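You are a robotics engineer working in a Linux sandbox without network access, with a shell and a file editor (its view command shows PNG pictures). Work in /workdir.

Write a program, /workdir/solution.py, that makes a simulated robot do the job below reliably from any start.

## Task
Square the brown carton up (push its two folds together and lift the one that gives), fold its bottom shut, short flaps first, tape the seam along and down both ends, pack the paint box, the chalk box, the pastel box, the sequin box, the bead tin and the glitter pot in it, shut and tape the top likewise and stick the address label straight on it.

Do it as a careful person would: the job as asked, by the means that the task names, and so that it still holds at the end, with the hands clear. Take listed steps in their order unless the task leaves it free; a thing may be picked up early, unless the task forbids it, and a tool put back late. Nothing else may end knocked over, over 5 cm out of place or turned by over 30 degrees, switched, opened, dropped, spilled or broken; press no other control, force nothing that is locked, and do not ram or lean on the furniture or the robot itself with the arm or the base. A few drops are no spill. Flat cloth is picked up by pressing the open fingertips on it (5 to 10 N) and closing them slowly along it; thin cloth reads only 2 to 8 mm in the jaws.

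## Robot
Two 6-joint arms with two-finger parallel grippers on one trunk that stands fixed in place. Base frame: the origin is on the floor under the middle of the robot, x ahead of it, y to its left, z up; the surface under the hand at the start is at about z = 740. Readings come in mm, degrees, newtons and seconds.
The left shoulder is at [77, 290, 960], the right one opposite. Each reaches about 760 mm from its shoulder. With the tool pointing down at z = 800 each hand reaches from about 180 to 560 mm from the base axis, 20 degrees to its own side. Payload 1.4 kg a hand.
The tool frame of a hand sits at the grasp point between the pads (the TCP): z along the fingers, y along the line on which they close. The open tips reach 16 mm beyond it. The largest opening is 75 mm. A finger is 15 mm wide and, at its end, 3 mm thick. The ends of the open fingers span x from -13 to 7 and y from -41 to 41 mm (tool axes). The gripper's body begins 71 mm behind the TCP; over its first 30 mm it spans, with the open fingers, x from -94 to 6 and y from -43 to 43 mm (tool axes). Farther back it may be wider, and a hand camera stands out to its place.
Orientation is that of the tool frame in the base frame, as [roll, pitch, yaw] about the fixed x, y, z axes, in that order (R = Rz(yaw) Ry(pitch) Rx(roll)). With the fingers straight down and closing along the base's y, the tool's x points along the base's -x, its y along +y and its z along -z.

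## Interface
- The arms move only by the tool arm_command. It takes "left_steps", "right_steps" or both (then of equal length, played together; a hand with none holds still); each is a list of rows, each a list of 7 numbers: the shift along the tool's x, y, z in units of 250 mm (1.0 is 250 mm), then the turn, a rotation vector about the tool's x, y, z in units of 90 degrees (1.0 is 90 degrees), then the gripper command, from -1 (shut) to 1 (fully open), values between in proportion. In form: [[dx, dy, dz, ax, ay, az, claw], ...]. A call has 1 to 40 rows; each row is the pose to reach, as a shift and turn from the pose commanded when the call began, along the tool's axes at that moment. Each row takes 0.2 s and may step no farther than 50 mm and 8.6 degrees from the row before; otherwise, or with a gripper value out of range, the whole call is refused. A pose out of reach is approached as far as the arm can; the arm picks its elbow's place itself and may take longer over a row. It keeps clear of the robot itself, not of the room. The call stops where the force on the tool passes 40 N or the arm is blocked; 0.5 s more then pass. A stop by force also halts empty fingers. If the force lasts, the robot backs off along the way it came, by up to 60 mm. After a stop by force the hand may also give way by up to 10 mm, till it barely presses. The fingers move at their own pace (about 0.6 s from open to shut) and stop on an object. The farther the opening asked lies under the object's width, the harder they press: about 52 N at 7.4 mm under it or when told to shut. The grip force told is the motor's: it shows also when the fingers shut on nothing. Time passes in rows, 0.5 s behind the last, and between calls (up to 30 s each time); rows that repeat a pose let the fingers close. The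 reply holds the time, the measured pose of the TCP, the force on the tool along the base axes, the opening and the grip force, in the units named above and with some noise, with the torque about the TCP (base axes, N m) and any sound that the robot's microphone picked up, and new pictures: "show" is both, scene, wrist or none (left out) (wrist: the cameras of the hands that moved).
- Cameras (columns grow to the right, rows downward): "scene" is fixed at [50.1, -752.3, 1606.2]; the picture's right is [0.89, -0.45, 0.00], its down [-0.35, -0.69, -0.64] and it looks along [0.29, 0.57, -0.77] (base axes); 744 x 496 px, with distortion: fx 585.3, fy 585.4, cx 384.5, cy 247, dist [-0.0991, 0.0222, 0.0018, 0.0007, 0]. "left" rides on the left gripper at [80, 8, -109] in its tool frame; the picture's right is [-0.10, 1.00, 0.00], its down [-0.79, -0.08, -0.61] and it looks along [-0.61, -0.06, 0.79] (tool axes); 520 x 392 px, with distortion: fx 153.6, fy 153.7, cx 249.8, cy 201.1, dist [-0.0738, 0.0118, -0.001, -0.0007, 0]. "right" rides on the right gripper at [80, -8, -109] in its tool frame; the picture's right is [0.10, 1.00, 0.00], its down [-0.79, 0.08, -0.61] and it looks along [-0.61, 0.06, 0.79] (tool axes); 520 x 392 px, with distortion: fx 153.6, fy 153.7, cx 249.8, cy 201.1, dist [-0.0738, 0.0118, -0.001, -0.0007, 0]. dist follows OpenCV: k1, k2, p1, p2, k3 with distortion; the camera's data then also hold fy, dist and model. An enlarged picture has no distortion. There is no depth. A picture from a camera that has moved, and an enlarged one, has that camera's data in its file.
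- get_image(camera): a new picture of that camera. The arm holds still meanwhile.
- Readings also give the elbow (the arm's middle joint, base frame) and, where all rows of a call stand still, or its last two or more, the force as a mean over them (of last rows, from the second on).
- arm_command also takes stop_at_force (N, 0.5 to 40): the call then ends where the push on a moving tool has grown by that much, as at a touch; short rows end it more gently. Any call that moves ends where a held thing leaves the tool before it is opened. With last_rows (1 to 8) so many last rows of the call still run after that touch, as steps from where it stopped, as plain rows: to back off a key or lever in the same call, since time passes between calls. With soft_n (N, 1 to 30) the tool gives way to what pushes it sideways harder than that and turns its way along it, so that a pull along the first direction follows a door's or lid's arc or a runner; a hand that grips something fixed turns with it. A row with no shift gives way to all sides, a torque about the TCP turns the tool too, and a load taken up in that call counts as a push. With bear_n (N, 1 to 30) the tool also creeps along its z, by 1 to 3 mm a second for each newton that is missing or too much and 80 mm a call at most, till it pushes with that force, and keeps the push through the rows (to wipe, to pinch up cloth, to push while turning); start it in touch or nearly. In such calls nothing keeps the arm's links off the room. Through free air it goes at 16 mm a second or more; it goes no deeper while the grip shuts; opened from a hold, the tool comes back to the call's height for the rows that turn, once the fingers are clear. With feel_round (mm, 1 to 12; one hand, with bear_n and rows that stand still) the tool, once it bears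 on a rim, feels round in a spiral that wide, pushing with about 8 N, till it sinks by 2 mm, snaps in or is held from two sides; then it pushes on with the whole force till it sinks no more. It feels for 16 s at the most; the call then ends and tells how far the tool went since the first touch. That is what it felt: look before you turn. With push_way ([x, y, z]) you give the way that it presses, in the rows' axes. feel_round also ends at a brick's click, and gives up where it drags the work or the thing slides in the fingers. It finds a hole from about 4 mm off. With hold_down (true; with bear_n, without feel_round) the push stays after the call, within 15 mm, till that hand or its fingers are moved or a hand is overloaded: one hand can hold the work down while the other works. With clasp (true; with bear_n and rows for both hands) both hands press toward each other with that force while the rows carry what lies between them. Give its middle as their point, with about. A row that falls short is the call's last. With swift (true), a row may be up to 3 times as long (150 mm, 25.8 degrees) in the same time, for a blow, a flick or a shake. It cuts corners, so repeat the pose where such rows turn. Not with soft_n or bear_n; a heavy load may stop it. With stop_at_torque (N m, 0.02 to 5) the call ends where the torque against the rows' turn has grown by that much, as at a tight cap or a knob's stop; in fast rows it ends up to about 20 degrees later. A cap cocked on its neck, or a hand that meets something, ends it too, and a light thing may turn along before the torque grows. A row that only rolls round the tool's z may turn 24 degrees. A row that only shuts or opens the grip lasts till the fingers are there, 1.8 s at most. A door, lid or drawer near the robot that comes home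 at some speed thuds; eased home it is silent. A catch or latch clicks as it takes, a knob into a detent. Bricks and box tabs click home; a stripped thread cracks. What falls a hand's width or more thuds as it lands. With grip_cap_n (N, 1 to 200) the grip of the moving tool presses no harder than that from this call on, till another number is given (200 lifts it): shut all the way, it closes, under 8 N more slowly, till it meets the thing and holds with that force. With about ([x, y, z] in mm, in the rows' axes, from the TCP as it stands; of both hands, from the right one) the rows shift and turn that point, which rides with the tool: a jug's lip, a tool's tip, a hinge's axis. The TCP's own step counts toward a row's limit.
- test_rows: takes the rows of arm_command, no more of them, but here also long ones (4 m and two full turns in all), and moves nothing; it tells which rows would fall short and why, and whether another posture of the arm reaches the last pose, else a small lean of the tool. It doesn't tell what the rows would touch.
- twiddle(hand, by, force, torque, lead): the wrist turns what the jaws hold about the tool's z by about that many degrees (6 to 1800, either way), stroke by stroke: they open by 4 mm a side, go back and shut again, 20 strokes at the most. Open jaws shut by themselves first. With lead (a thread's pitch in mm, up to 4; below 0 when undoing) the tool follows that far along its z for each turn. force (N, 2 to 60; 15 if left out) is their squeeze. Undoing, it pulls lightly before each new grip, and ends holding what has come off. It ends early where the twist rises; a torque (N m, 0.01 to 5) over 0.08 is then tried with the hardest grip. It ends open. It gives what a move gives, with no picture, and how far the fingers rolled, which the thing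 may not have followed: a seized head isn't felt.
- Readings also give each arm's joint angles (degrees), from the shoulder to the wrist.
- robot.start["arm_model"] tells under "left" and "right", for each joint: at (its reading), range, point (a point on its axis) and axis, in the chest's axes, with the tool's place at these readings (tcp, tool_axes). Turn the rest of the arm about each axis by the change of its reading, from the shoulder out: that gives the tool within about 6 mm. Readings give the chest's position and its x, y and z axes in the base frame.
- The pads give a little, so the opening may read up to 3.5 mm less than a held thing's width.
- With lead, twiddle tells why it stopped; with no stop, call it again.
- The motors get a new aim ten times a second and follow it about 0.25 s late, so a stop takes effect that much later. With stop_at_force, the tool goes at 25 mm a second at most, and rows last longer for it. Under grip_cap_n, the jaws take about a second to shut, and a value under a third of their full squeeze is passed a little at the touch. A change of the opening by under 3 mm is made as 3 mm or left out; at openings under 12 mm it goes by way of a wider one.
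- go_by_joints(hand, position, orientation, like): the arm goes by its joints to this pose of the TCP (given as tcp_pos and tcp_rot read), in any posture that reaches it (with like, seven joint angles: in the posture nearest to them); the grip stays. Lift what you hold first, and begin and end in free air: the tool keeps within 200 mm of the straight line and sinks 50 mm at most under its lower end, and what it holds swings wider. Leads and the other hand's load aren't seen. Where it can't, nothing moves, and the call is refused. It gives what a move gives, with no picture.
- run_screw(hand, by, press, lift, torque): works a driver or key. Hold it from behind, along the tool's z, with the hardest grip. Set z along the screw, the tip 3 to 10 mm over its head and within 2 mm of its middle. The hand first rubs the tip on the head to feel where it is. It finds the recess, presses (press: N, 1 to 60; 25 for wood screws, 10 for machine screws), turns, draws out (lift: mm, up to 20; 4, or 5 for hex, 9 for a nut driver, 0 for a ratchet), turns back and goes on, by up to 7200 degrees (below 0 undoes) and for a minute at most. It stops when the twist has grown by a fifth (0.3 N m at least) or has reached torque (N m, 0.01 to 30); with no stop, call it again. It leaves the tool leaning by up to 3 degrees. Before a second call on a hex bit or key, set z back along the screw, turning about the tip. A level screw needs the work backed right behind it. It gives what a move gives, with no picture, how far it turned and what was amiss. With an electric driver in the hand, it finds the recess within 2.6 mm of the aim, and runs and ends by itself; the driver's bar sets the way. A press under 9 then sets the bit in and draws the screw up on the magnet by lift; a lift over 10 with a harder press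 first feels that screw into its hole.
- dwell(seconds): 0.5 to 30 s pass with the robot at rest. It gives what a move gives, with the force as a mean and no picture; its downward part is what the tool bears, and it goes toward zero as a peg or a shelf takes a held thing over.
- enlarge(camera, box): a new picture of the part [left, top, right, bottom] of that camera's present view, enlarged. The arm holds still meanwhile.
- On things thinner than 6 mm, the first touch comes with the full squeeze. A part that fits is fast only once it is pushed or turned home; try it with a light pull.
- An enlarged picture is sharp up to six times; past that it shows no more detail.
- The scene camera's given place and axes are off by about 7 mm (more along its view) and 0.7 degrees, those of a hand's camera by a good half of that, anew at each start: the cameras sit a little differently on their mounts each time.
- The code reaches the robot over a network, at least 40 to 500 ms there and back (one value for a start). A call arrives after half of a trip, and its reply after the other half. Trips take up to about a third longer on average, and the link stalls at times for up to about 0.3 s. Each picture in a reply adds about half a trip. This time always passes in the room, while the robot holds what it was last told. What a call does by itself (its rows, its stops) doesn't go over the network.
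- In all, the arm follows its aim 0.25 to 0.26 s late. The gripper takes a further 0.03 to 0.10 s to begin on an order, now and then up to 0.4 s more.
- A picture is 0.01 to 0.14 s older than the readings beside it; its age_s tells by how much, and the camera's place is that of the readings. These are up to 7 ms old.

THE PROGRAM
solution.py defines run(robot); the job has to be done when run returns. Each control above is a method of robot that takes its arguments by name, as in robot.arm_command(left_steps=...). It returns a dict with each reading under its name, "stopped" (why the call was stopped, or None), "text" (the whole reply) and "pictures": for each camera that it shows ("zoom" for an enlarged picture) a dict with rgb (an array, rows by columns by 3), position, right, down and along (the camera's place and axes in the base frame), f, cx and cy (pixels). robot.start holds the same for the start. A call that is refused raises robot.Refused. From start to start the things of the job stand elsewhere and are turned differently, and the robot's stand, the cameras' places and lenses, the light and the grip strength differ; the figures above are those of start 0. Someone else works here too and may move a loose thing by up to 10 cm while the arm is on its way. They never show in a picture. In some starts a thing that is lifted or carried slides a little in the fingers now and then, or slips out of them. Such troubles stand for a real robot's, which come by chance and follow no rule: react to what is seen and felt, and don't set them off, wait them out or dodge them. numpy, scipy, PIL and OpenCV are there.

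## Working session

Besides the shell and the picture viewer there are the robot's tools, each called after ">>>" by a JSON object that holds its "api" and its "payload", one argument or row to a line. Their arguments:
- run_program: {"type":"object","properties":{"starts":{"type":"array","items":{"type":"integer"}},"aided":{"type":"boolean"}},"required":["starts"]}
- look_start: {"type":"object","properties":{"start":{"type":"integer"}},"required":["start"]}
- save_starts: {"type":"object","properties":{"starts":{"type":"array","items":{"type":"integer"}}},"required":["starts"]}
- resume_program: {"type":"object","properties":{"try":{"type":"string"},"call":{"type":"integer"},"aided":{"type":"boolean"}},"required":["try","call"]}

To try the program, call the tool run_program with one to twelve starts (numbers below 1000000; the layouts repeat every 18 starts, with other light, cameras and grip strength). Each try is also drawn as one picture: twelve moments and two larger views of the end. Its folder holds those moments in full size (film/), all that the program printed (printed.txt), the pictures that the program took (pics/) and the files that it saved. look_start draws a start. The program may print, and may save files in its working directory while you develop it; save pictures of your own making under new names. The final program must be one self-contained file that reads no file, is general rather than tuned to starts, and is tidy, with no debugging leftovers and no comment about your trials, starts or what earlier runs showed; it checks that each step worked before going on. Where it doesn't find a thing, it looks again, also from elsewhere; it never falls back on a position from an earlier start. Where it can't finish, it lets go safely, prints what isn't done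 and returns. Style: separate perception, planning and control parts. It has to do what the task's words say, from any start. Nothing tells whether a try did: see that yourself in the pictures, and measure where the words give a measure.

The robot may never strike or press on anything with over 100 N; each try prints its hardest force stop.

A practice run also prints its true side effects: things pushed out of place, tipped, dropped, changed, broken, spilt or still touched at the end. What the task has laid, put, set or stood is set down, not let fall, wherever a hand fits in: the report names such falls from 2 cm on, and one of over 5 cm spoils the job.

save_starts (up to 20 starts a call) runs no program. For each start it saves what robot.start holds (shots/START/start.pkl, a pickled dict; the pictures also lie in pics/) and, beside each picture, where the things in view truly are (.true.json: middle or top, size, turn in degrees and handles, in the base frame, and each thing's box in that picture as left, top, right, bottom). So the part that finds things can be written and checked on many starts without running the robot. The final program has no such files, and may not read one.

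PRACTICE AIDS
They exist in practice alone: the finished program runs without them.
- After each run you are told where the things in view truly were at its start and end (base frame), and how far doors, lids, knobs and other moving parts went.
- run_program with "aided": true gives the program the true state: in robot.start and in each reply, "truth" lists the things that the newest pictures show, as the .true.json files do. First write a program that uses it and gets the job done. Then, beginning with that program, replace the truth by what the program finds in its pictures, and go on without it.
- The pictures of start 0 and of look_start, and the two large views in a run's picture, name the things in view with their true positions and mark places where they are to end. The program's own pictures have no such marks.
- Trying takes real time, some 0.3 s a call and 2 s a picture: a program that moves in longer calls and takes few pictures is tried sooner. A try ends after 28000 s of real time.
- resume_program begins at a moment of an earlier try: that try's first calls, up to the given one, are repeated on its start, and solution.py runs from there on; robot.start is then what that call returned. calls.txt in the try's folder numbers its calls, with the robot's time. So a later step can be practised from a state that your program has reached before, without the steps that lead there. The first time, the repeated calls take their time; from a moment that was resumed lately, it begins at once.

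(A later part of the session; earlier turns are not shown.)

>>> {"api": "run_program", "payload": {
  "starts": [132,133,134,135,136,137,138,139,140,141,142,143]
}}

```text
start 132: the program ran to its end; ended at 1837 s after 767 calls; force stops 0; side effects: none; picture: runs/099_start132/film.png
truly, at the start (base frame, mm): brown carton middle [317.0, 112.0, 742.0], turned -75.0 degrees; paint box middle [396.0, 354.0, 754.0], turned -171.0 degrees; brown carton inside top [274.0, 100.0, 828.0], turned -75.0 degrees; chalk box middle [263.0, 327.0, 751.0], turned 122.0 degrees; pastel box middle [283.0, 449.0, 750.0], turned -75.0 degrees; sequin box middle [511.0, 255.0, 752.0], turned 106.0 degrees; bead tin middle [515.0, 368.0, 752.0], turned 46.0 degrees; glitter pot middle [539.0, 454.0, 756.0], turned -83.0 degrees; address label middle [684.0, -284.0, 815.0], turned -91.0 degrees; brown carton front bottom flap middle [227.0, 88.0, 742.0], turned to 0.0 degrees (shut 90.0, open 0.0); brown carton left bottom flap middle [221.0, 122.0, 749.0], turned to 0.0 degrees (shut 90.0, open 0.0); brown carton left wall middle [308.0, 146.0, 749.0], turned to 2.0 degrees (shut 90.0, open 0.0); brown carton back bottom flap middle [271.0, -77.0, 752.0], turned to 0.0 degrees (shut 90.0, open 0.0); brown carton back wall middle [361.0, -52.0, 752.0], turned to 178.0 degrees (shut 90.0, open 0.0); brown carton front top flap middle [408.0, 136.0, 742.0], turned to 0.0 degrees (shut 90.0, open 0.0); brown carton left top flap middle [395.0, 169.0, 749.0], turned to 0.0 degrees (shut 90.0, open 0.0)
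truly, at the end (base frame, mm): brown carton middle [503.0, -19.0, 792.0], turned -113.0 degrees; paint box middle [452.0, -3.0, 761.0], turned 64.0 degrees; brown carton inside top [423.0, 15.0, 748.0], turned -113.0 degrees; chalk box middle [387.0, 28.0, 758.0], turned -115.0 degrees; pastel box middle [386.0, 24.0, 779.0], turned -115.0 degrees; sequin box middle [453.0, -2.0, 787.0], turned -114.0 degrees; bead tin middle [451.0, -2.0, 811.0], turned 172.0 degrees; address label middle [455.0, -5.0, 845.0], turned -22.0 degrees; red tape gun middle [406.0, -288.0, 769.0], turned 24.0 degrees; brown carton right wall middle [375.0, -100.0, 792.0], turned to 88.3 degrees (shut 90.0, open 0.0); brown carton right top flap middle [391.0, -59.0, 839.0], turned to 90.0 degrees (shut 90.0, open 0.0); brown carton left top flap middle [454.0, 85.0, 839.0], turned to 90.0 degrees (shut 90.0, open 0.0); brown carton left wall middle [470.0, 125.0, 792.0], turned to 88.3 degrees (shut 90.0, open 0.0); brown carton back top flap middle [381.0, 27.0, 843.0], turned to 89.9 degrees (shut 90.0, open 0.0); wooden gift tray middle [299.0, 680.0, 755.0], turned -90.0 degrees; brown carton back wall middle [341.0, 44.0, 792.0], turned to 91.7 degrees (shut 90.0, open 0.0)
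truly, parts that move: brown carton front bottom flap turns from 90 (shut) to 0 (open) degrees: 0 at the start, -0.4 to 90.3 on the way, 90 at the end; brown carton left bottom flap turns from 90 (shut) to 0 (open) degrees: 0 at the start, 0 to 145.5 on the way, 89.7 at the end; brown carton left wall turns from 90 (shut) to 0 (open) degrees: 2 at the start, 2 to 106.1 on the way, 88.3 at the end; brown carton back bottom flap turns from 90 (shut) to 0 (open) degrees: 0 at the start, -0.5 to 90.3 on the way, 90 at the end; brown carton back wall turns from 90 (shut) to 0 (open) degrees: 178 at the start, 45 to 178 on the way, 91.7 at the end; brown carton front top flap turns from 90 (shut) to 0 (open) degrees: 0 at the start, -1.3 to 90.3 on the way, 90.3 at the end; brown carton left top flap turns from 90 (shut) to 0 (open) degrees: 0 at the start, 0 to 147.6 on the way, 90 at the end; brown carton back top flap turns from 90 (shut) to 0 (open) degrees: 0 at the start, -0.7 to 90.3 on the way, 89.9 at the end
The carton is packed, taped and labelled.

start 133: the program ran to its end; ended at 2000 s after 773 calls; force stops 0; side effects: none; picture: runs/099_start133/film.png
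truly, at the start (base frame, mm): brown carton middle [470.0, -42.0, 742.0], turned -87.0 degrees; paint box middle [556.0, 174.0, 754.0], turned -70.0 degrees; brown carton inside top [425.0, -45.0, 828.0], turned -87.0 degrees; chalk box middle [367.0, 170.0, 751.0], turned -1.0 degrees; pastel box middle [470.0, 276.0, 750.0], turned 9.0 degrees; sequin box middle [727.0, 240.0, 752.0], turned -93.0 degrees; bead tin middle [591.0, 287.0, 752.0], turned -29.0 degrees; glitter pot middle [358.0, 301.0, 756.0], turned -168.0 degrees; address label middle [749.0, -414.0, 815.0], turned -75.0 degrees; brown carton front bottom flap middle [376.0, -47.0, 742.0], turned to 0.0 degrees (shut 90.0, open 0.0); brown carton left bottom flap middle [378.0, -12.0, 749.0], turned to 0.0 degrees (shut 90.0, open 0.0); brown carton back bottom flap middle [385.0, -217.0, 752.0], turned to 0.0 degrees (shut 90.0, open 0.0); brown carton left wall middle [468.0, -7.0, 749.0], turned to 2.0 degrees (shut 90.0, open 0.0); brown carton right bottom flap middle [391.0, -252.0, 745.0], turned to -0.0 degrees (shut 90.0, open 0.0); brown carton back wall middle [479.0, -212.0, 752.0], turned to 178.0 degrees (shut 90.0, open 0.0); brown carton right wall middle [481.0, -247.0, 745.0], turned to 2.0 degrees (shut 90.0, open 0.0)
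truly, at the end (base frame, mm): brown carton middle [506.0, -95.0, 792.0], turned -112.0 degrees; paint box middle [455.0, -78.0, 761.0], turned -114.0 degrees; brown carton inside top [425.0, -63.0, 748.0], turned -112.0 degrees; chalk box middle [391.0, -53.0, 758.0], turned 65.0 degrees; pastel box middle [391.0, -54.0, 779.0], turned 64.0 degrees; glitter pot middle [395.0, -51.0, 805.0], turned -7.0 degrees; address label middle [460.0, -80.0, 845.0], turned -22.0 degrees; brown carton right top flap middle [394.0, -137.0, 839.0], turned to 90.0 degrees (shut 90.0, open 0.0); brown carton right wall middle [378.0, -177.0, 792.0], turned to 88.8 degrees (shut 90.0, open 0.0); wooden gift tray middle [399.0, 530.0, 755.0], turned -90.0 degrees; red tape gun middle [516.0, -396.0, 769.0], turned 10.0 degrees; brown carton back top flap middle [383.0, -49.0, 843.0], turned to 89.8 degrees (shut 90.0, open 0.0); brown carton front top flap middle [466.0, -79.0, 843.0], turned to 90.3 degrees (shut 90.0, open 0.0)
truly, parts that move: brown carton front bottom flap turns from 90 (shut) to 0 (open) degrees: 0 at the start, 0 to 90.3 on the way, 90 at the end; brown carton left bottom flap turns from 90 (shut) to 0 (open) degrees: 0 at the start, 0 to 147.2 on the way, 89.7 at the end; brown carton back bottom flap turns from 90 (shut) to 0 (open) degrees: 0 at the start, -0.1 to 90.3 on the way, 90 at the end; brown carton left wall turns from 90 (shut) to 0 (open) degrees: 2 at the start, 2 to 106.9 on the way, 88.8 at the end; brown carton right bottom flap turns from 90 (shut) to 0 (open) degrees: -0 at the start, -0 to 147.2 on the way, 89.7 at the end; brown carton back wall turns from 90 (shut) to 0 (open) degrees: 178 at the start, 45 to 178 on the way, 91.2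 at the end; brown carton right wall turns from 90 (shut) to 0 (open) degrees: 2 at the start, 2 to 135 on the way, 88.8 at the end; brown carton back top flap turns from 90 (shut) to 0 (open) degrees: 0 at the start, 0 to 90.3 on the way, 89.8 at the end
The carton is packed, taped and labelled.

start 134: the program ran to its end; ended at 2279 s after 866 calls; force stops 0; side effects: none; picture: runs/099_start134/film.png
truly, at the start (base frame, mm): brown carton middle [483.0, 58.0, 742.0], turned -79.0 degrees; paint box middle [500.0, 355.0, 754.0], turned 68.0 degrees; brown carton inside top [440.0, 49.0, 828.0], turned -79.0 degrees; chalk box middle [375.0, 247.0, 751.0], turned 169.0 degrees; pastel box middle [398.0, 373.0, 750.0], turned -131.0 degrees; sequin box middle [677.0, 294.0, 752.0], turned -21.0 degrees; bead tin middle [630.0, 412.0, 752.0], turned -94.0 degrees; glitter pot middle [584.0, 270.0, 756.0], turned 101.0 degrees; address label middle [723.0, -356.0, 815.0], turned -96.0 degrees; brown carton front bottom flap middle [391.0, 40.0, 742.0], turned to 0.0 degrees (shut 90.0, open 0.0); brown carton left bottom flap middle [388.0, 75.0, 749.0], turned to 0.0 degrees (shut 90.0, open 0.0); brown carton back bottom flap middle [423.0, -127.0, 752.0], turned to 0.0 degrees (shut 90.0, open 0.0); brown carton left wall middle [477.0, 92.0, 749.0], turned to 2.0 degrees (shut 90.0, open 0.0); brown carton back wall middle [515.0, -109.0, 752.0], turned to 178.0 degrees (shut 90.0, open 0.0); brown carton left top flap middle [565.0, 109.0, 749.0], turned to 0.0 degrees (shut 90.0, open 0.0); brown carton front top flap middle [576.0, 75.0, 742.0], turned to 0.0 degrees (shut 90.0, open 0.0)
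truly, at the end (base frame, mm): brown carton middle [503.0, -73.0, 792.0], turned -114.0 degrees; paint box middle [447.0, -57.0, 761.0], turned 62.0 degrees; brown carton inside top [423.0, -38.0, 748.0], turned -114.0 degrees; chalk box middle [384.0, -25.0, 758.0], turned -115.0 degrees; pastel box middle [384.0, -26.0, 779.0], turned -115.0 degrees; sequin box middle [448.0, -57.0, 787.0], turned -114.0 degrees; glitter pot middle [384.0, -33.0, 805.0], turned -81.0 degrees; address label middle [453.0, -58.0, 845.0], turned -23.0 degrees; brown carton right top flap middle [389.0, -112.0, 839.0], turned to 90.0 degrees (shut 90.0, open 0.0); brown carton right wall middle [373.0, -152.0, 792.0], turned to 88.1 degrees (shut 90.0, open 0.0); red tape gun middle [491.0, -344.0, 769.0], turned 20.0 degrees; wooden gift tray middle [400.0, 630.0, 755.0], turned -90.0 degrees; brown carton back top flap middle [381.0, -25.0, 843.0], turned to 89.8 degrees (shut 90.0, open 0.0); brown carton front top flap middle [463.0, -55.0, 843.0], turned to 90.3 degrees (shut 90.0, open 0.0)
truly, parts that move: brown carton front bottom flap turns from 90 (shut) to 0 (open) degrees: 0 at the start, -3.2 to 90.3 on the way, 90 at the end; brown carton left bottom flap turns from 90 (shut) to 0 (open) degrees: 0 at the start, 0 to 145.8 on the way, 89.7 at the end; brown carton back bottom flap turns from 90 (shut) to 0 (open) degrees: 0 at the start, -3.5 to 90.3 on the way, 90 at the end; brown carton left wall turns from 90 (shut) to 0 (open) degrees: 2 at the start, 2 to 105.9 on the way, 88.1 at the end; brown carton back wall turns from 90 (shut) to 0 (open) degrees: 178 at the start, 45 to 178 on the way, 91.9 at the end; brown carton left top flap turns from 90 (shut) to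 0 (open) degrees: 0 at the start, 0 to 142.3 on the way, 90 at the end; brown carton front top flap turns from 90 (shut) to 0 (open) degrees: 0 at the start, -1.2 to 90.3 on the way, 90.3 at the end; brown carton back top flap turns from 90 (shut) to 0 (open) degrees: 0 at the start, -1 to 90.3 on the way, 89.8 at the end
Trying to square the carton up: a move was stopped: stopped in row 2 (right hand): the arm was blocked (hand on something outside); the commanded pose is now the measured one
Trying to pack the chalk box: a move was stopped: stopped in row 9 (left hand): the held thing left the tool; the commanded pose is now the measured one
Trying to pack the chalk box: the left hand does not hold what it should
The carton is packed, taped and labelled.

start 135: the program ran to its end; ended at 1891 s after 806 calls; force stops 0; side effects: none; picture: runs/099_start135/film.png
truly, at the start (base frame, mm): brown carton middle [398.0, -30.0, 742.0], turned -90.0 degrees; paint box middle [517.0, 277.0, 754.0], turned 116.0 degrees; brown carton inside top [353.0, -30.0, 828.0], turned -90.0 degrees; chalk box middle [270.0, 192.0, 751.0], turned -172.0 degrees; pastel box middle [258.0, 305.0, 750.0], turned 17.0 degrees; sequin box middle [610.0, 275.0, 752.0], turned 21.0 degrees; bead tin middle [583.0, 175.0, 752.0], turned 49.0 degrees; glitter pot middle [414.0, 323.0, 756.0], turned 107.0 degrees; address label middle [653.0, -460.0, 815.0], turned -90.0 degrees; brown carton front bottom flap middle [304.0, -30.0, 742.0], turned to 0.0 degrees (shut 90.0, open 0.0); brown carton left bottom flap middle [308.0, 5.0, 749.0], turned to 0.0 degrees (shut 90.0, open 0.0); wooden gift tray middle [300.0, 530.0, 755.0], turned -90.0 degrees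; brown carton back bottom flap middle [304.0, -200.0, 752.0], turned to 0.0 degrees (shut 90.0, open 0.0); brown carton left wall middle [398.0, 5.0, 749.0], turned to 2.0 degrees (shut 90.0, open 0.0); brown carton right bottom flap middle [308.0, -235.0, 745.0], turned to -0.0 degrees (shut 90.0, open 0.0); brown carton back wall middle [398.0, -200.0, 752.0], turned to 178.0 degrees (shut 90.0, open 0.0)
truly, at the end (base frame, mm): brown carton middle [501.0, -94.0, 792.0], turned -115.0 degrees; brown carton inside top [422.0, -58.0, 748.0], turned -115.0 degrees; chalk box middle [384.0, -46.0, 758.0], turned -117.0 degrees; pastel box middle [386.0, -45.0, 779.0], turned 63.0 degrees; glitter pot middle [385.0, -47.0, 805.0], turned 53.0 degrees; address label middle [456.0, -79.0, 845.0], turned -25.0 degrees; red tape gun middle [394.0, -458.0, 769.0], turned 9.0 degrees; wooden gift tray middle [300.0, 530.0, 755.0], turned -90.0 degrees; brown carton right top flap middle [387.0, -132.0, 839.0], turned to 90.3 degrees (shut 90.0, open 0.0); brown carton right wall middle [370.0, -171.0, 792.0], turned to 87.9 degrees (shut 90.0, open 0.0); brown carton back top flap middle [380.0, -45.0, 843.0], turned to 89.9 degrees (shut 90.0, open 0.0); brown carton front top flap middle [462.0, -76.0, 843.0], turned to 90.3 degrees (shut 90.0, open 0.0)
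truly, parts that move: brown carton front bottom flap turns from 90 (shut) to 0 (open) degrees: 0 at the start, -0.1 to 90.3 on the way, 90 at the end; brown carton left bottom flap turns from 90 (shut) to 0 (open) degrees: 0 at the start, 0 to 146.7 on the way, 89.7 at the end; brown carton back bottom flap turns from 90 (shut) to 0 (open) degrees: 0 at the start, -0.4 to 90.3 on the way, 90 at the end; brown carton left wall turns from 90 (shut) to 0 (open) degrees: 2 at the start, 2 to 106 on the way, 87.9 at the end; brown carton right bottom flap turns from 90 (shut) to 0 (open) degrees: -0 at the start, -0 to 145.4 on the way, 89.7 at the end; brown carton back wall turns from 90 (shut) to 0 (open) degrees: 178 at the start, 45 to 178 on the way, 92.1 at the end; brown carton right wall turns from 90 (shut) to 0 (open) degrees: 2 at the start, 2 to 135 on the way, 87.9 at the end; brown carton back top flap turns from 90 (shut) to 0 (open) degrees: 0 at the start, -0.1 to 90.3 on the way, 89.9 at the end
Trying to pack the chalk box: the left hand does not hold what it should
Trying to pack the chalk box: a move was stopped: stopped in row 3 (left hand): the held thing left the tool; the commanded pose is now the measured one
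The carton is packed, taped and labelled.

start 136: the program did not end by itself; ended at 135 s after 62 calls; force stops 0; side effects: none; picture: runs/099_start136/film.png
truly, at the start (base frame, mm): paint box middle [433.0, 220.0, 754.0], turned -3.0 degrees; brown carton inside top [353.0, 20.0, 828.0], turned -90.0 degrees; chalk box middle [358.0, 409.0, 751.0], turned 3.0 degrees; pastel box middle [310.0, 254.0, 750.0], turned 59.0 degrees; sequin box middle [439.0, 323.0, 752.0], turned -130.0 degrees; bead tin middle [565.0, 347.0, 752.0], turned 28.0 degrees; glitter pot middle [623.0, 232.0, 756.0], turned 5.0 degrees; address label middle [653.0, -410.0, 815.0], turned -90.0 degrees; brown carton front bottom flap middle [304.0, 20.0, 742.0], turned to 0.0 degrees (shut 90.0, open 0.0); brown carton back bottom flap middle [304.0, -150.0, 752.0], turned to 0.0 degrees (shut 90.0, open 0.0); brown carton left bottom flap middle [308.0, 55.0, 749.0], turned to 0.0 degrees (shut 90.0, open 0.0); brown carton right bottom flap middle [308.0, -185.0, 745.0], turned to -0.0 degrees (shut 90.0, open 0.0); brown carton back wall middle [398.0, -150.0, 752.0], turned to 178.0 degrees (shut 90.0, open 0.0); brown carton left wall middle [398.0, 55.0, 749.0], turned to 2.0 degrees (shut 90.0, open 0.0); brown carton right wall middle [398.0, -185.0, 745.0], turned to 2.0 degrees (shut 90.0, open 0.0); brown carton front top flap middle [492.0, 20.0, 742.0], turned to 0.0 degrees (shut 90.0, open 0.0)
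truly, at the end (base frame, mm): paint box middle [433.0, 220.0, 754.0], turned -3.0 degrees; brown carton inside top [353.0, 20.0, 828.0], turned -90.0 degrees; chalk box middle [358.0, 409.0, 751.0], turned 3.0 degrees; pastel box middle [310.0, 254.0, 750.0], turned 59.0 degrees; sequin box middle [439.0, 323.0, 752.0], turned -130.0 degrees; bead tin middle [565.0, 347.0, 752.0], turned 28.0 degrees; glitter pot middle [623.0, 232.0, 756.0], turned 5.0 degrees; address label middle [653.0, -410.0, 815.0], turned -90.0 degrees; brown carton left bottom flap middle [308.0, 55.0, 749.0], turned to 0.0 degrees (shut 90.0, open 0.0); brown carton back bottom flap middle [304.0, -150.0, 752.0], turned to 0.0 degrees (shut 90.0, open 0.0); brown carton front bottom flap middle [304.0, 20.0, 742.0], turned to 0.0 degrees (shut 90.0, open 0.0); brown carton left wall middle [398.0, 55.0, 749.0], turned to 2.0 degrees (shut 90.0, open 0.0); brown carton right bottom flap middle [308.0, -185.0, 745.0], turned to -0.0 degrees (shut 90.0, open 0.0); brown carton back wall middle [398.0, -150.0, 752.0], turned to 178.0 degrees (shut 90.0, open 0.0); brown carton right wall middle [398.0, -185.0, 745.0], turned to 2.0 degrees (shut 90.0, open 0.0); brown carton back top flap middle [492.0, -150.0, 752.0], turned to 0.0 degrees (shut 90.0, open 0.0)
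truly, parts that move: brown carton front bottom flap turns from 90 (shut) to 0 (open) degrees: 0 at the start, 0 to 0 on the way, 0 at the end; brown carton back bottom flap turns from 90 (shut) to 0 (open) degrees: 0 at the start, 0 to 0 on the way, 0 at the end; brown carton left bottom flap turns from 90 (shut) to 0 (open) degrees: 0 at the start, 0 to 0 on the way, 0 at the end; brown carton right bottom flap turns from 90 (shut) to 0 (open) degrees: -0 at the start, -0 to -0 on the way, -0 at the end; brown carton back wall turns from 90 (shut) to 0 (open) degrees: 178 at the start, 178 to 178 on the way, 178 at the end; brown carton left wall turns from 90 (shut) to 0 (open) degrees: 2 at the start, 2 to 2 on the way, 2 at the end; brown carton right wall turns from 90 (shut) to 0 (open) degrees: 2 at the start, 2 to 2 on the way, 2 at the end; brown carton front top flap turns from 90 (shut) to 0 (open) degrees: 0 at the start, 0 to 0 on the way, 0 at the end

start 137: the program ran to its end; ended at 1996 s after 800 calls; force stops 0; side effects: none; picture: runs/099_start137/film.png
truly, at the start (base frame, mm): brown carton middle [350.0, 25.0, 742.0], turned -88.0 degrees; paint box middle [390.0, 239.0, 754.0], turned -169.0 degrees; brown carton inside top [306.0, 24.0, 828.0], turned -88.0 degrees; chalk box middle [229.0, 241.0, 751.0], turned 13.0 degrees; pastel box middle [320.0, 364.0, 750.0], turned 74.0 degrees; sequin box middle [483.0, 455.0, 752.0], turned 138.0 degrees; bead tin middle [483.0, 326.0, 752.0], turned 76.0 degrees; glitter pot middle [541.0, 254.0, 756.0], turned 174.0 degrees; address label middle [603.0, -360.0, 815.0], turned -90.0 degrees; brown carton front bottom flap middle [256.0, 23.0, 742.0], turned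 to 0.0 degrees (shut 90.0, open 0.0); brown carton left bottom flap middle [259.0, 58.0, 749.0], turned to 0.0 degrees (shut 90.0, open 0.0); brown carton left wall middle [349.0, 60.0, 749.0], turned to 2.0 degrees (shut 90.0, open 0.0); brown carton back bottom flap middle [261.0, -147.0, 752.0], turned to 0.0 degrees (shut 90.0, open 0.0); brown carton back wall middle [355.0, -145.0, 752.0], turned to 178.0 degrees (shut 90.0, open 0.0); brown carton left top flap middle [439.0, 63.0, 749.0], turned to 0.0 degrees (shut 90.0, open 0.0); brown carton front top flap middle [444.0, 28.0, 742.0], turned to 0.0 degrees (shut 90.0, open 0.0)
truly, at the end (base frame, mm): brown carton middle [485.0, -79.0, 792.0], turned -109.0 degrees; paint box middle [433.0, -67.0, 761.0], turned 69.0 degrees; brown carton inside top [404.0, -50.0, 748.0], turned -109.0 degrees; chalk box middle [366.0, -40.0, 758.0], turned 69.0 degrees; pastel box middle [366.0, -43.0, 779.0], turned -112.0 degrees; sequin box middle [434.0, -68.0, 787.0], turned 70.0 degrees; bead tin middle [430.0, -69.0, 811.0], turned -150.0 degrees; glitter pot middle [371.0, -40.0, 805.0], turned -163.0 degrees; address label middle [435.0, -67.0, 845.0], turned -20.0 degrees; red tape gun middle [345.0, -358.0, 769.0], turned 10.0 degrees; brown carton right top flap middle [375.0, -126.0, 839.0], turned to 90.0 degrees (shut 90.0, open 0.0); brown carton right wall middle [362.0, -167.0, 792.0], turned to 87.9 degrees (shut 90.0, open 0.0); wooden gift tray middle [250.0, 630.0, 755.0], turned -90.0 degrees; brown carton back top flap middle [360.0, -41.0, 843.0], turned to 89.9 degrees (shut 90.0, open 0.0); brown carton front top flap middle [445.0, -64.0, 843.0], turned to 90.3 degrees (shut 90.0, open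 0.0)
truly, parts that move: brown carton front bottom flap turns from 90 (shut) to 0 (open) degrees: 0 at the start, 0 to 90.3 on the way, 90 at the end; brown carton left bottom flap turns from 90 (shut) to 0 (open) degrees: 0 at the start, 0 to 147.3 on the way, 89.7 at the end; brown carton left wall turns from 90 (shut) to 0 (open) degrees: 2 at the start, 2 to 105 on the way, 87.9 at the end; brown carton back bottom flap turns from 90 (shut) to 0 (open) degrees: 0 at the start, -0.3 to 90.3 on the way, 90 at the end; brown carton back wall turns from 90 (shut) to 0 (open) degrees: 178 at the start, 45 to 178 on the way, 92.1 at the end; brown carton left top flap turns from 90 (shut) to 0 (open) degrees: 0 at the start, 0 to 142.7 on the way, 90 at the end; brown carton front top flap turns from 90 (shut) to 0 (open) degrees: 0 at the start, -1.3 to 90.3 on the way, 90.3 at the end; brown carton right bottom flap turns from 90 (shut) to 0 (open) degrees: -0 at the start, -0 to 143.6 on the way, 89.7 at the end
Trying to tape the bottom: a move was stopped: stopped in row 38 (right hand): the held thing left the tool; the commanded pose is now the measured one
The carton is packed, taped and labelled.

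start 138: the program ran to its end; ended at 1836 s after 801 calls; force stops 0; side effects: none; picture: runs/099_start138/film.png
truly, at the start (base frame, mm): brown carton middle [437.0, 77.0, 742.0], turned -101.0 degrees; paint box middle [503.0, 244.0, 754.0], turned 0.0 degrees; brown carton inside top [393.0, 86.0, 828.0], turned -101.0 degrees; chalk box middle [419.0, 392.0, 751.0], turned 24.0 degrees; pastel box middle [368.0, 496.0, 750.0], turned 21.0 degrees; sequin box middle [587.0, 509.0, 752.0], turned 92.0 degrees; bead tin middle [538.0, 368.0, 752.0], turned 152.0 degrees; glitter pot middle [630.0, 355.0, 756.0], turned -166.0 degrees; address label middle [728.0, -326.0, 815.0], turned -77.0 degrees; brown carton back bottom flap middle [314.0, -73.0, 752.0], turned to 0.0 degrees (shut 90.0, open 0.0); brown carton back wall middle [406.0, -90.0, 752.0], turned to 178.0 degrees (shut 90.0, open 0.0); brown carton front bottom flap middle [345.0, 94.0, 742.0], turned to 0.0 degrees (shut 90.0, open 0.0); brown carton left bottom flap middle [355.0, 128.0, 749.0], turned to 0.0 degrees (shut 90.0, open 0.0); brown carton left wall middle [443.0, 112.0, 749.0], turned to 2.0 degrees (shut 90.0, open 0.0); brown carton back top flap middle [498.0, -107.0, 752.0], turned to 0.0 degrees (shut 90.0, open 0.0); brown carton front top flap middle [529.0, 60.0, 742.0], turned to 0.0 degrees (shut 90.0, open 0.0)
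truly, at the end (base frame, mm): brown carton middle [502.0, -55.0, 792.0], turned -116.0 degrees; brown carton inside top [425.0, -17.0, 748.0], turned -116.0 degrees; chalk box middle [391.0, -5.0, 758.0], turned 62.0 degrees; pastel box middle [392.0, -5.0, 779.0], turned 65.0 degrees; sequin box middle [451.0, -43.0, 787.0], turned 63.0 degrees; bead tin middle [452.0, -37.0, 811.0], turned -84.0 degrees; glitter pot middle [390.0, -12.0, 805.0], turned 131.0 degrees; address label middle [455.0, -38.0, 845.0], turned -25.0 degrees; red tape gun middle [443.0, -331.0, 769.0], turned 15.0 degrees; brown carton right wall middle [369.0, -129.0, 792.0], turned to 87.7 degrees (shut 90.0, open 0.0); brown carton right top flap middle [387.0, -90.0, 839.0], turned to 90.0 degrees (shut 90.0, open 0.0); brown carton left top flap middle [459.0, 50.0, 839.0], turned to 90.0 degrees (shut 90.0, open 0.0); wooden gift tray middle [349.0, 680.0, 755.0], turned -90.0 degrees
truly, parts that move: brown carton back bottom flap turns from 90 (shut) to 0 (open) degrees: 0 at the start, 0 to 90.3 on the way, 90 at the end; brown carton back wall turns from 90 (shut) to 0 (open) degrees: 178 at the start, 45 to 178 on the way, 92.3 at the end; brown carton front bottom flap turns from 90 (shut) to 0 (open) degrees: 0 at the start, -0.1 to 90.3 on the way, 90 at the end; brown carton left bottom flap turns from 90 (shut) to 0 (open) degrees: 0 at the start, 0 to 147.4 on the way, 89.7 at the end; brown carton left wall turns from 90 (shut) to 0 (open) degrees: 2 at the start, 2 to 105.6 on the way, 87.7 at the end; brown carton back top flap turns from 90 (shut) to 0 (open) degrees: 0 at the start, 0 to 90.3 on the way, 89.9 at the end; brown carton front top flap turns from 90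 (shut) to 0 (open) degrees: 0 at the start, -2.2 to 90.3 on the way, 90.3 at the end; brown carton left top flap turns from 90 (shut) to 0 (open) degrees: 0 at the start, 0 to 145.2 on the way, 90 at the end
Trying to pack the paint box: a move was stopped: stopped in row 9 (left hand): the held thing left the tool; the commanded pose is now the measured one
The carton is packed, taped and labelled.

start 139: the program ran to its end; ended at 2056 s after 889 calls; force stops 0; side effects: none; picture: runs/099_start139/film.png
truly, at the start (base frame, mm): brown carton middle [297.0, -35.0, 742.0], turned -83.0 degrees; paint box middle [571.0, 250.0, 754.0], turned 89.0 degrees; brown carton inside top [253.0, -40.0, 828.0], turned -83.0 degrees; chalk box middle [205.0, 190.0, 751.0], turned -68.0 degrees; pastel box middle [222.0, 298.0, 750.0], turned 24.0 degrees; sequin box middle [498.0, 208.0, 752.0], turned -177.0 degrees; bead tin middle [422.0, 286.0, 752.0], turned 13.0 degrees; glitter pot middle [413.0, 191.0, 756.0], turned -7.0 degrees; address label middle [602.0, -433.0, 815.0], turned -56.0 degrees; brown carton left wall middle [293.0, 0.0, 749.0], turned to 2.0 degrees (shut 90.0, open 0.0); brown carton left bottom flap middle [204.0, -11.0, 749.0], turned to 0.0 degrees (shut 90.0, open 0.0); brown carton front bottom flap middle [204.0, -46.0, 742.0], turned to 0.0 degrees (shut 90.0, open 0.0); brown carton left top flap middle [382.0, 11.0, 749.0], turned to 0.0 degrees (shut 90.0, open 0.0); brown carton front top flap middle [390.0, -24.0, 742.0], turned to 0.0 degrees (shut 90.0, open 0.0); brown carton back wall middle [317.0, -203.0, 752.0], turned to 178.0 degrees (shut 90.0, open 0.0); brown carton back bottom flap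 middle [224.0, -215.0, 752.0], turned to 0.0 degrees (shut 90.0, open 0.0)
truly, at the end (base frame, mm): brown carton middle [465.0, -93.0, 792.0], turned -111.0 degrees; paint box middle [410.0, -80.0, 761.0], turned -114.0 degrees; brown carton inside top [384.0, -61.0, 748.0], turned -111.0 degrees; chalk box middle [344.0, -52.0, 758.0], turned -114.0 degrees; pastel box middle [347.0, -49.0, 779.0], turned 68.0 degrees; sequin box middle [411.0, -80.0, 787.0], turned 68.0 degrees; bead tin middle [410.0, -76.0, 811.0], turned 151.0 degrees; glitter pot middle [349.0, -48.0, 805.0], turned 63.0 degrees; address label middle [419.0, -79.0, 845.0], turned -22.0 degrees; red tape gun middle [340.0, -437.0, 769.0], turned 12.0 degrees; brown carton right top flap middle [353.0, -136.0, 839.0], turned to 90.0 degrees (shut 90.0, open 0.0); brown carton right wall middle [338.0, -177.0, 792.0], turned to 87.9 degrees (shut 90.0, open 0.0); wooden gift tray middle [249.0, 530.0, 755.0], turned -90.0 degrees; brown carton front top flap middle [425.0, -77.0, 843.0], turned to 90.3 degrees (shut 90.0, open 0.0); brown carton back top flap middle [341.0, -51.0, 843.0], turned to 89.9 degrees (shut 90.0, open 0.0)
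truly, parts that move: brown carton left wall turns from 90 (shut) to 0 (open) degrees: 2 at the start, 2 to 106 on the way, 87.8 at the end; brown carton left bottom flap turns from 90 (shut) to 0 (open) degrees: 0 at the start, 0 to 144.6 on the way, 89.7 at the end; brown carton front bottom flap turns from 90 (shut) to 0 (open) degrees: 0 at the start, -0.1 to 90.3 on the way, 90 at the end; brown carton left top flap turns from 90 (shut) to 0 (open) degrees: 0 at the start, 0 to 145.2 on the way, 90 at the end; brown carton front top flap turns from 90 (shut) to 0 (open) degrees: 0 at the start, -0.4 to 90.3 on the way, 90.3 at the end; brown carton back wall turns from 90 (shut) to 0 (open) degrees: 178 at the start, 45 to 178 on the way, 92.1 at the end; brown carton back bottom flap turns from 90 (shut) to 0 (open) degrees: 0 at the start, -0.2 to 90.3 on the way, 90 at the end; brown carton back top flap turns from 90 (shut) to 0 (open) degrees: 0 at the start, -1.5 to 90.3 on the way, 89.9 at the end
The carton is packed, taped and labelled.

start 140: the program ran to its end; ended at 1904 s after 809 calls; force stops 0; side effects: none; picture: runs/099_start140/film.png
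truly, at the start (base frame, mm): brown carton middle [348.0, -80.0, 742.0], turned -90.0 degrees; paint box middle [408.0, 126.0, 754.0], turned 124.0 degrees; brown carton inside top [303.0, -80.0, 828.0], turned -90.0 degrees; chalk box middle [222.0, 117.0, 751.0], turned -20.0 degrees; pastel box middle [289.0, 243.0, 750.0], turned -47.0 degrees; sequin box middle [556.0, 249.0, 752.0], turned -107.0 degrees; bead tin middle [531.0, 148.0, 752.0], turned 17.0 degrees; glitter pot middle [480.0, 271.0, 756.0], turned -25.0 degrees; address label middle [603.0, -510.0, 815.0], turned -90.0 degrees; wooden gift tray middle [250.0, 480.0, 755.0], turned -90.0 degrees; brown carton front bottom flap middle [254.0, -80.0, 742.0], turned to 0.0 degrees (shut 90.0, open 0.0); brown carton back bottom flap middle [254.0, -250.0, 752.0], turned to 0.0 degrees (shut 90.0, open 0.0); brown carton back wall middle [348.0, -250.0, 752.0], turned to 178.0 degrees (shut 90.0, open 0.0); brown carton left bottom flap middle [258.0, -45.0, 749.0], turned to 0.0 degrees (shut 90.0, open 0.0); brown carton left wall middle [348.0, -45.0, 749.0], turned to 2.0 degrees (shut 90.0, open 0.0); round tape measure middle [294.0, 658.0, 752.0], turned 90.0 degrees
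truly, at the end (base frame, mm): brown carton middle [474.0, -95.0, 792.0], turned -115.0 degrees; paint box middle [426.0, -74.0, 761.0], turned 61.0 degrees; brown carton inside top [395.0, -59.0, 748.0], turned -115.0 degrees; chalk box middle [360.0, -47.0, 758.0], turned 60.0 degrees; pastel box middle [361.0, -47.0, 779.0], turned 60.0 degrees; bead tin middle [424.0, -75.0, 811.0], turned 32.0 degrees; glitter pot middle [364.0, -46.0, 805.0], turned -57.0 degrees; address label middle [427.0, -76.0, 845.0], turned -24.0 degrees; red tape gun middle [344.0, -507.0, 769.0], turned 10.0 degrees; wooden gift tray middle [250.0, 480.0, 755.0], turned -90.0 degrees; brown carton right top flap middle [361.0, -131.0, 839.0], turned to 90.0 degrees (shut 90.0, open 0.0); brown carton right wall middle [343.0, -170.0, 792.0], turned to 89.2 degrees (shut 90.0, open 0.0); brown carton front top flap middle [435.0, -77.0, 843.0], turned to 90.3 degrees (shut 90.0, open 0.0); needle case middle [351.0, 658.0, 763.0], turned 90.0 degrees; brown carton back top flap middle [355.0, -42.0, 843.0], turned to 89.9 degrees (shut 90.0, open 0.0); round tape measure middle [294.0, 658.0, 752.0], turned 90.0 degrees
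truly, parts that move: brown carton front bottom flap turns from 90 (shut) to 0 (open) degrees: 0 at the start, -0.1 to 90.3 on the way, 90 at the end; brown carton back bottom flap turns from 90 (shut) to 0 (open) degrees: 0 at the start, -0.2 to 90.3 on the way, 90 at the end; brown carton back wall turns from 90 (shut) to 0 (open) degrees: 178 at the start, 45 to 178 on the way, 90.8 at the end; brown carton left bottom flap turns from 90 (shut) to 0 (open) degrees: 0 at the start, 0 to 144.4 on the way, 89.7 at the end; brown carton left wall turns from 90 (shut) to 0 (open) degrees: 2 at the start, 2 to 106.3 on the way, 89.2 at the end; brown carton right bottom flap turns from 90 (shut) to 0 (open) degrees: -0 at the start, -0 to 146.9 on the way, 89.7 at the end; brown carton right wall turns from 90 (shut) to 0 (open) degrees: 2 at the start, 2 to 135 on the way, 89.2 at the end; brown carton left top flap turns from 90 (shut) to 0 (open) degrees: 0 at the start, 0 to 147.2 on the way, 90 at the end
Trying to pack the chalk box: the left hand does not hold what it should
The carton is packed, taped and labelled.

start 141: the program ran to its end; ended at 1818 s after 744 calls; force stops 0; side effects: none; picture: runs/099_start141/film.png
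truly, at the start (base frame, mm): brown carton middle [402.0, 7.0, 742.0], turned -93.0 degrees; paint box middle [506.0, 337.0, 754.0], turned -78.0 degrees; brown carton inside top [357.0, 9.0, 828.0], turned -93.0 degrees; chalk box middle [400.0, 219.0, 751.0], turned 22.0 degrees; pastel box middle [320.0, 392.0, 750.0], turned -50.0 degrees; sequin box middle [541.0, 222.0, 752.0], turned -72.0 degrees; bead tin middle [726.0, 270.0, 752.0], turned 151.0 degrees; glitter pot middle [419.0, 316.0, 756.0], turned -179.0 degrees; address label middle [663.0, -337.0, 815.0], turned -88.0 degrees; brown carton front bottom flap middle [308.0, 12.0, 742.0], turned to 0.0 degrees (shut 90.0, open 0.0); brown carton back bottom flap middle [299.0, -158.0, 752.0], turned to 0.0 degrees (shut 90.0, open 0.0); brown carton left bottom flap middle [314.0, 47.0, 749.0], turned to 0.0 degrees (shut 90.0, open 0.0); brown carton right bottom flap middle [301.0, -193.0, 745.0], turned to -0.0 degrees (shut 90.0, open 0.0); brown carton back wall middle [393.0, -163.0, 752.0], turned to 178.0 degrees (shut 90.0, open 0.0); brown carton left wall middle [404.0, 42.0, 749.0], turned to 2.0 degrees (shut 90.0, open 0.0); brown carton front top flap middle [496.0, 2.0, 742.0], turned to 0.0 degrees (shut 90.0, open 0.0)
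truly, at the end (base frame, mm): brown carton middle [503.0, -63.0, 792.0], turned -113.0 degrees; paint box middle [451.0, -48.0, 761.0], turned 66.0 degrees; brown carton inside top [423.0, -30.0, 748.0], turned -113.0 degrees; chalk box middle [387.0, -21.0, 758.0], turned 66.0 degrees; pastel box middle [388.0, -21.0, 779.0], turned -113.0 degrees; sequin box middle [454.0, -47.0, 787.0], turned -113.0 degrees; bead tin middle [452.0, -48.0, 811.0], turned -55.0 degrees; glitter pot middle [390.0, -19.0, 805.0], turned -14.0 degrees; address label middle [455.0, -49.0, 845.0], turned -22.0 degrees; red tape gun middle [446.0, -375.0, 769.0], turned 11.0 degrees; brown carton right top flap middle [390.0, -105.0, 839.0], turned to 90.6 degrees (shut 90.0, open 0.0); brown carton right wall middle [375.0, -145.0, 792.0], turned to 87.7 degrees (shut 90.0, open 0.0); wooden gift tray middle [350.0, 580.0, 755.0], turned -90.0 degrees; brown carton back top flap middle [380.0, -19.0, 843.0], turned to 89.9 degrees (shut 90.0, open 0.0)
truly, parts that move: brown carton front bottom flap turns from 90 (shut) to 0 (open) degrees: 0 at the start, 0 to 90.3 on the way, 90 at the end; brown carton back bottom flap turns from 90 (shut) to 0 (open) degrees: 0 at the start, 0 to 90.3 on the way, 90 at the end; brown carton left bottom flap turns from 90 (shut) to 0 (open) degrees: 0 at the start, 0 to 145.6 on the way, 89.7 at the end; brown carton right bottom flap turns from 90 (shut) to 0 (open) degrees: -0 at the start, -0 to 146.3 on the way, 89.7 at the end; brown carton back wall turns from 90 (shut) to 0 (open) degrees: 178 at the start, 45 to 178 on the way, 92.3 at the end; brown carton left wall turns from 90 (shut) to 0 (open) degrees: 2 at the start, 2 to 104.3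 on the way, 87.7 at the end; brown carton front top flap turns from 90 (shut) to 0 (open) degrees: 0 at the start, -1.5 to 90.3 on the way, 90.3 at the end; brown carton back top flap turns from 90 (shut) to 0 (open) degrees: 0 at the start, 0 to 90.3 on the way, 89.9 at the end
The carton is packed, taped and labelled.

start 142: the program ran to its end; ended at 2018 s after 876 calls; force stops 0; side effects: none; picture: runs/099_start142/film.png
truly, at the start (base frame, mm): brown carton middle [397.0, 12.0, 742.0], turned -98.0 degrees; paint box middle [418.0, 191.0, 754.0], turned -6.0 degrees; brown carton inside top [352.0, 18.0, 828.0], turned -98.0 degrees; chalk box middle [450.0, 357.0, 751.0], turned 171.0 degrees; pastel box middle [329.0, 294.0, 750.0], turned -166.0 degrees; sequin box middle [528.0, 240.0, 752.0], turned -170.0 degrees; bead tin middle [557.0, 329.0, 752.0], turned 28.0 degrees; glitter pot middle [644.0, 314.0, 756.0], turned -148.0 degrees; address label middle [730.0, -405.0, 815.0], turned -105.0 degrees; brown carton front bottom flap middle [304.0, 24.0, 742.0], turned to 0.0 degrees (shut 90.0, open 0.0); brown carton left bottom flap middle [312.0, 59.0, 749.0], turned to 0.0 degrees (shut 90.0, open 0.0); brown carton back bottom flap middle [281.0, -144.0, 752.0], turned to 0.0 degrees (shut 90.0, open 0.0); brown carton left wall middle [401.0, 47.0, 749.0], turned to 2.0 degrees (shut 90.0, open 0.0); brown carton right bottom flap middle [280.0, -180.0, 745.0], turned to -0.0 degrees (shut 90.0, open 0.0); brown carton back wall middle [374.0, -157.0, 752.0], turned to 178.0 degrees (shut 90.0, open 0.0); brown carton right wall middle [370.0, -192.0, 745.0], turned to 2.0 degrees (shut 90.0, open 0.0)
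truly, at the end (base frame, mm): brown carton middle [502.0, -71.0, 792.0], turned -116.0 degrees; paint box middle [452.0, -49.0, 761.0], turned -117.0 degrees; brown carton inside top [424.0, -33.0, 748.0], turned -116.0 degrees; chalk box middle [388.0, -21.0, 758.0], turned -118.0 degrees; pastel box middle [390.0, -22.0, 779.0], turned -119.0 degrees; sequin box middle [453.0, -53.0, 787.0], turned 65.0 degrees; address label middle [456.0, -52.0, 845.0], turned -26.0 degrees; brown carton right top flap middle [388.0, -105.0, 839.0], turned to 90.0 degrees (shut 90.0, open 0.0); brown carton right wall middle [370.0, -144.0, 792.0], turned to 88.4 degrees (shut 90.0, open 0.0); red tape gun middle [496.0, -397.0, 769.0], turned -5.0 degrees; wooden gift tray middle [349.0, 580.0, 755.0], turned -90.0 degrees; brown carton front top flap middle [463.0, -52.0, 843.0], turned to 90.3 degrees (shut 90.0, open 0.0); brown carton back top flap middle [383.0, -17.0, 843.0], turned to 89.9 degrees (shut 90.0, open 0.0)
truly, parts that move: brown carton front bottom flap turns from 90 (shut) to 0 (open) degrees: 0 at the start, -2.4 to 90.3 on the way, 90 at the end; brown carton left bottom flap turns from 90 (shut) to 0 (open) degrees: 0 at the start, 0 to 146.7 on the way, 89.7 at the end; brown carton back bottom flap turns from 90 (shut) to 0 (open) degrees: 0 at the start, -8.8 to 90.3 on the way, 90 at the end; brown carton left wall turns from 90 (shut) to 0 (open) degrees: 2 at the start, 2 to 105.2 on the way, 88.4 at the end; brown carton right bottom flap turns from 90 (shut) to 0 (open) degrees: -0 at the start, -0 to 145.7 on the way, 89.7 at the end; brown carton back wall turns from 90 (shut) to 0 (open) degrees: 178 at the start, 45 to 178 on the way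, 91.6 at the end; brown carton right wall turns from 90 (shut) to 0 (open) degrees: 2 at the start, 2 to 135 on the way, 88.4 at the end; brown carton left top flap turns from 90 (shut) to 0 (open) degrees: 0 at the start, 0 to 146.1 on the way, 90 at the end
Trying to fold the short bottom flaps: the fingers missed the flap
Trying to fold the long top flaps: a move was stopped: stopped in row 4 (right hand): the arm was blocked (hand on something outside); the commanded pose is now the measured one
The carton is packed, taped and labelled.

start 143: the program ran to its end; ended at 1825 s after 806 calls; force stops 0; side effects: none; picture: runs/099_start143/film.png
truly, at the start (base frame, mm): brown carton middle [392.0, 101.0, 742.0], turned -71.0 degrees; paint box middle [492.0, 326.0, 754.0], turned -49.0 degrees; brown carton inside top [350.0, 86.0, 828.0], turned -71.0 degrees; chalk box middle [343.0, 329.0, 751.0], turned 4.0 degrees; pastel box middle [444.0, 476.0, 750.0], turned -137.0 degrees; sequin box middle [614.0, 420.0, 752.0], turned 68.0 degrees; bead tin middle [716.0, 414.0, 752.0], turned 134.0 degrees; glitter pot middle [330.0, 461.0, 756.0], turned 137.0 degrees; address label middle [691.0, -324.0, 815.0], turned -106.0 degrees; brown carton back bottom flap middle [360.0, -91.0, 752.0], turned to 0.0 degrees (shut 90.0, open 0.0); brown carton front bottom flap middle [304.0, 69.0, 742.0], turned to 0.0 degrees (shut 90.0, open 0.0); brown carton left bottom flap middle [296.0, 104.0, 749.0], turned to 0.0 degrees (shut 90.0, open 0.0); brown carton back wall middle [449.0, -60.0, 752.0], turned to 178.0 degrees (shut 90.0, open 0.0); brown carton left wall middle [380.0, 134.0, 749.0], turned to 2.0 degrees (shut 90.0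, open 0.0); brown carton back top flap middle [537.0, -29.0, 752.0], turned to 0.0 degrees (shut 90.0, open 0.0); brown carton front top flap middle [481.0, 132.0, 742.0], turned to 0.0 degrees (shut 90.0, open 0.0)
truly, at the end (base frame, mm): brown carton middle [508.0, -60.0, 792.0], turned -112.0 degrees; brown carton inside top [428.0, -28.0, 748.0], turned -112.0 degrees; chalk box middle [393.0, -16.0, 758.0], turned 66.0 degrees; pastel box middle [395.0, -16.0, 779.0], turned -114.0 degrees; sequin box middle [460.0, -47.0, 787.0], turned -113.0 degrees; bead tin middle [458.0, -45.0, 811.0], turned 16.0 degrees; glitter pot middle [396.0, -14.0, 805.0], turned 111.0 degrees; address label middle [462.0, -45.0, 845.0], turned -22.0 degrees; red tape gun middle [438.0, -283.0, 769.0], turned 19.0 degrees; brown carton right wall middle [381.0, -141.0, 792.0], turned to 89.3 degrees (shut 90.0, open 0.0); brown carton right top flap middle [397.0, -101.0, 839.0], turned to 90.0 degrees (shut 90.0, open 0.0); wooden gift tray middle [349.0, 680.0, 755.0], turned -90.0 degrees; brown carton left top flap middle [457.0, 44.0, 839.0], turned to 90.0 degrees (shut 90.0, open 0.0)
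truly, parts that move: brown carton back bottom flap turns from 90 (shut) to 0 (open) degrees: 0 at the start, 0 to 90.4 on the way, 90 at the end; brown carton front bottom flap turns from 90 (shut) to 0 (open) degrees: 0 at the start, -0.5 to 90.4 on the way, 90 at the end; brown carton left bottom flap turns from 90 (shut) to 0 (open) degrees: 0 at the start, 0 to 143.7 on the way, 89.7 at the end; brown carton back wall turns from 90 (shut) to 0 (open) degrees: 178 at the start, 45 to 178 on the way, 90.7 at the end; brown carton left wall turns from 90 (shut) to 0 (open) degrees: 2 at the start, 2 to 106.3 on the way, 89.3 at the end; brown carton back top flap turns from 90 (shut) to 0 (open) degrees: 0 at the start, -0.2 to 90.3 on the way, 89.9 at the end; brown carton front top flap turns from 90 (shut) to 0 (open) degrees: 0 at the start, -1.5 to 90.3 on the way, 90.3 at the end; brown carton left top flap turns from 90 (shut) to 0 (open) degrees: 0 at the start, 0 to 144.3 on the way, 90 at the end
Trying to pack the bead tin: the left hand does not hold what it should
The carton is packed, taped and labelled.
```

```bash
cd /workdir; ls -la --time-style=full-iso runs/099_start136 | cut -c1-120; tail -8 runs/099_start136/calls.txt; cat runs/099_start136/printed.txt; ls --time-style=full-iso -l runs/099_start136/pics | tail -6 | cut -c30-120; free -m; dmesg 2>/dev/null | tail -8; sed -n 56,72p runs/099_start135/calls.txt | tr '\n' ';'; ls --time-style=full-iso -l runs/099_start1*/calls.txt | cut -c30-120
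```

```text
total 1688
drwxr-xr-x   4 agent agent    4096 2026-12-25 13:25:15.055224634 +0000 .
drwxr-xr-x 218 agent agent   12288 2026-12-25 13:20:09.063224634 +0000 ..
-rw-r--r--   1 agent agent    1245 1970-01-01 00:00:00.000000000 +0000 calls.txt
drwxr-xr-x   2 agent agent    4096 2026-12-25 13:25:14.499224634 +0000 film
-rw-r--r--   1 agent agent 1547760 1970-01-01 00:00:00.000000000 +0000 film.png
drwxr-xr-x   2 agent agent    4096 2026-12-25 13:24:06.365823048 +0000 pics
-rw-r--r--   1 agent agent       0 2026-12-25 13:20:02.347224634 +0000 printed.txt
-rw-r--r--   1 agent agent  147629 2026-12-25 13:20:01.851034141 +0000 solution.py
55 113.6 s arm_command
56 113.7 s enlarge
57 116.7 s arm_command
58 116.8 s enlarge
59 131.4 s arm_command
60 131.5 s enlarge
61 135.1 s arm_command
62 135.3 s enlarge
97 1970-01-01 00:00:00.000000000 +0000 074_zoom.json
95 1970-01-01 00:00:00.000000000 +0000 074_zoom.png
97 1970-01-01 00:00:00.000000000 +0000 077_zoom.json
06 1970-01-01 00:00:00.000000000 +0000 077_zoom.png
97 1970-01-01 00:00:00.000000000 +0000 079_zoom.json
62 1970-01-01 00:00:00.000000000 +0000 079_zoom.png
               total        used        free      shared  buff/cache   available
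Mem:            3984         384        3404          13         449        3599
Swap:              0           0           0
56 113.2 s enlarge;57 116.2 s arm_command;58 116.3 s enlarge;59 130.9 s arm_command;60 131.1 s enlarge;61 135.1 s arm_command;62 135.2 s enlarge;63 140.3 s arm_command;64 143.2 s arm_command;65 144.9 s arm_command;66 147.8 s arm_command;67 149.5 s arm_command;68 150.8 s arm_command;69 152.1 s arm_command;70 154.2 s arm_command;71 156.3 s arm_command;72 158.0 s arm_command;7 1970-01-01 00:00:00.000000000 +0000 runs/099_start132/calls.txt
6 1970-01-01 00:00:00.000000000 +0000 runs/099_start133/calls.txt
3 1970-01-01 00:00:00.000000000 +0000 runs/099_start134/calls.txt
9 1970-01-01 00:00:00.000000000 +0000 runs/099_start135/calls.txt
5 1970-01-01 00:00:00.000000000 +0000 runs/099_start136/calls.txt
2 1970-01-01 00:00:00.000000000 +0000 runs/099_start137/calls.txt
8 1970-01-01 00:00:00.000000000 +0000 runs/099_start138/calls.txt
3 1970-01-01 00:00:00.000000000 +0000 runs/099_start139/calls.txt
6 1970-01-01 00:00:00.000000000 +0000 runs/099_start140/calls.txt
7 1970-01-01 00:00:00.000000000 +0000 runs/099_start141/calls.txt
2 1970-01-01 00:00:00.000000000 +0000 runs/099_start142/calls.txt
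8 1970-01-01 00:00:00.000000000 +0000 runs/099_start143/calls.txt
```

>>> {"api": "save_starts", "payload": {
  "starts": [136]
}}

```text
shots/136: start.pkl, pics/000_scene.true.json, pics/000_right.true.json, pics/000_left.true.json
```

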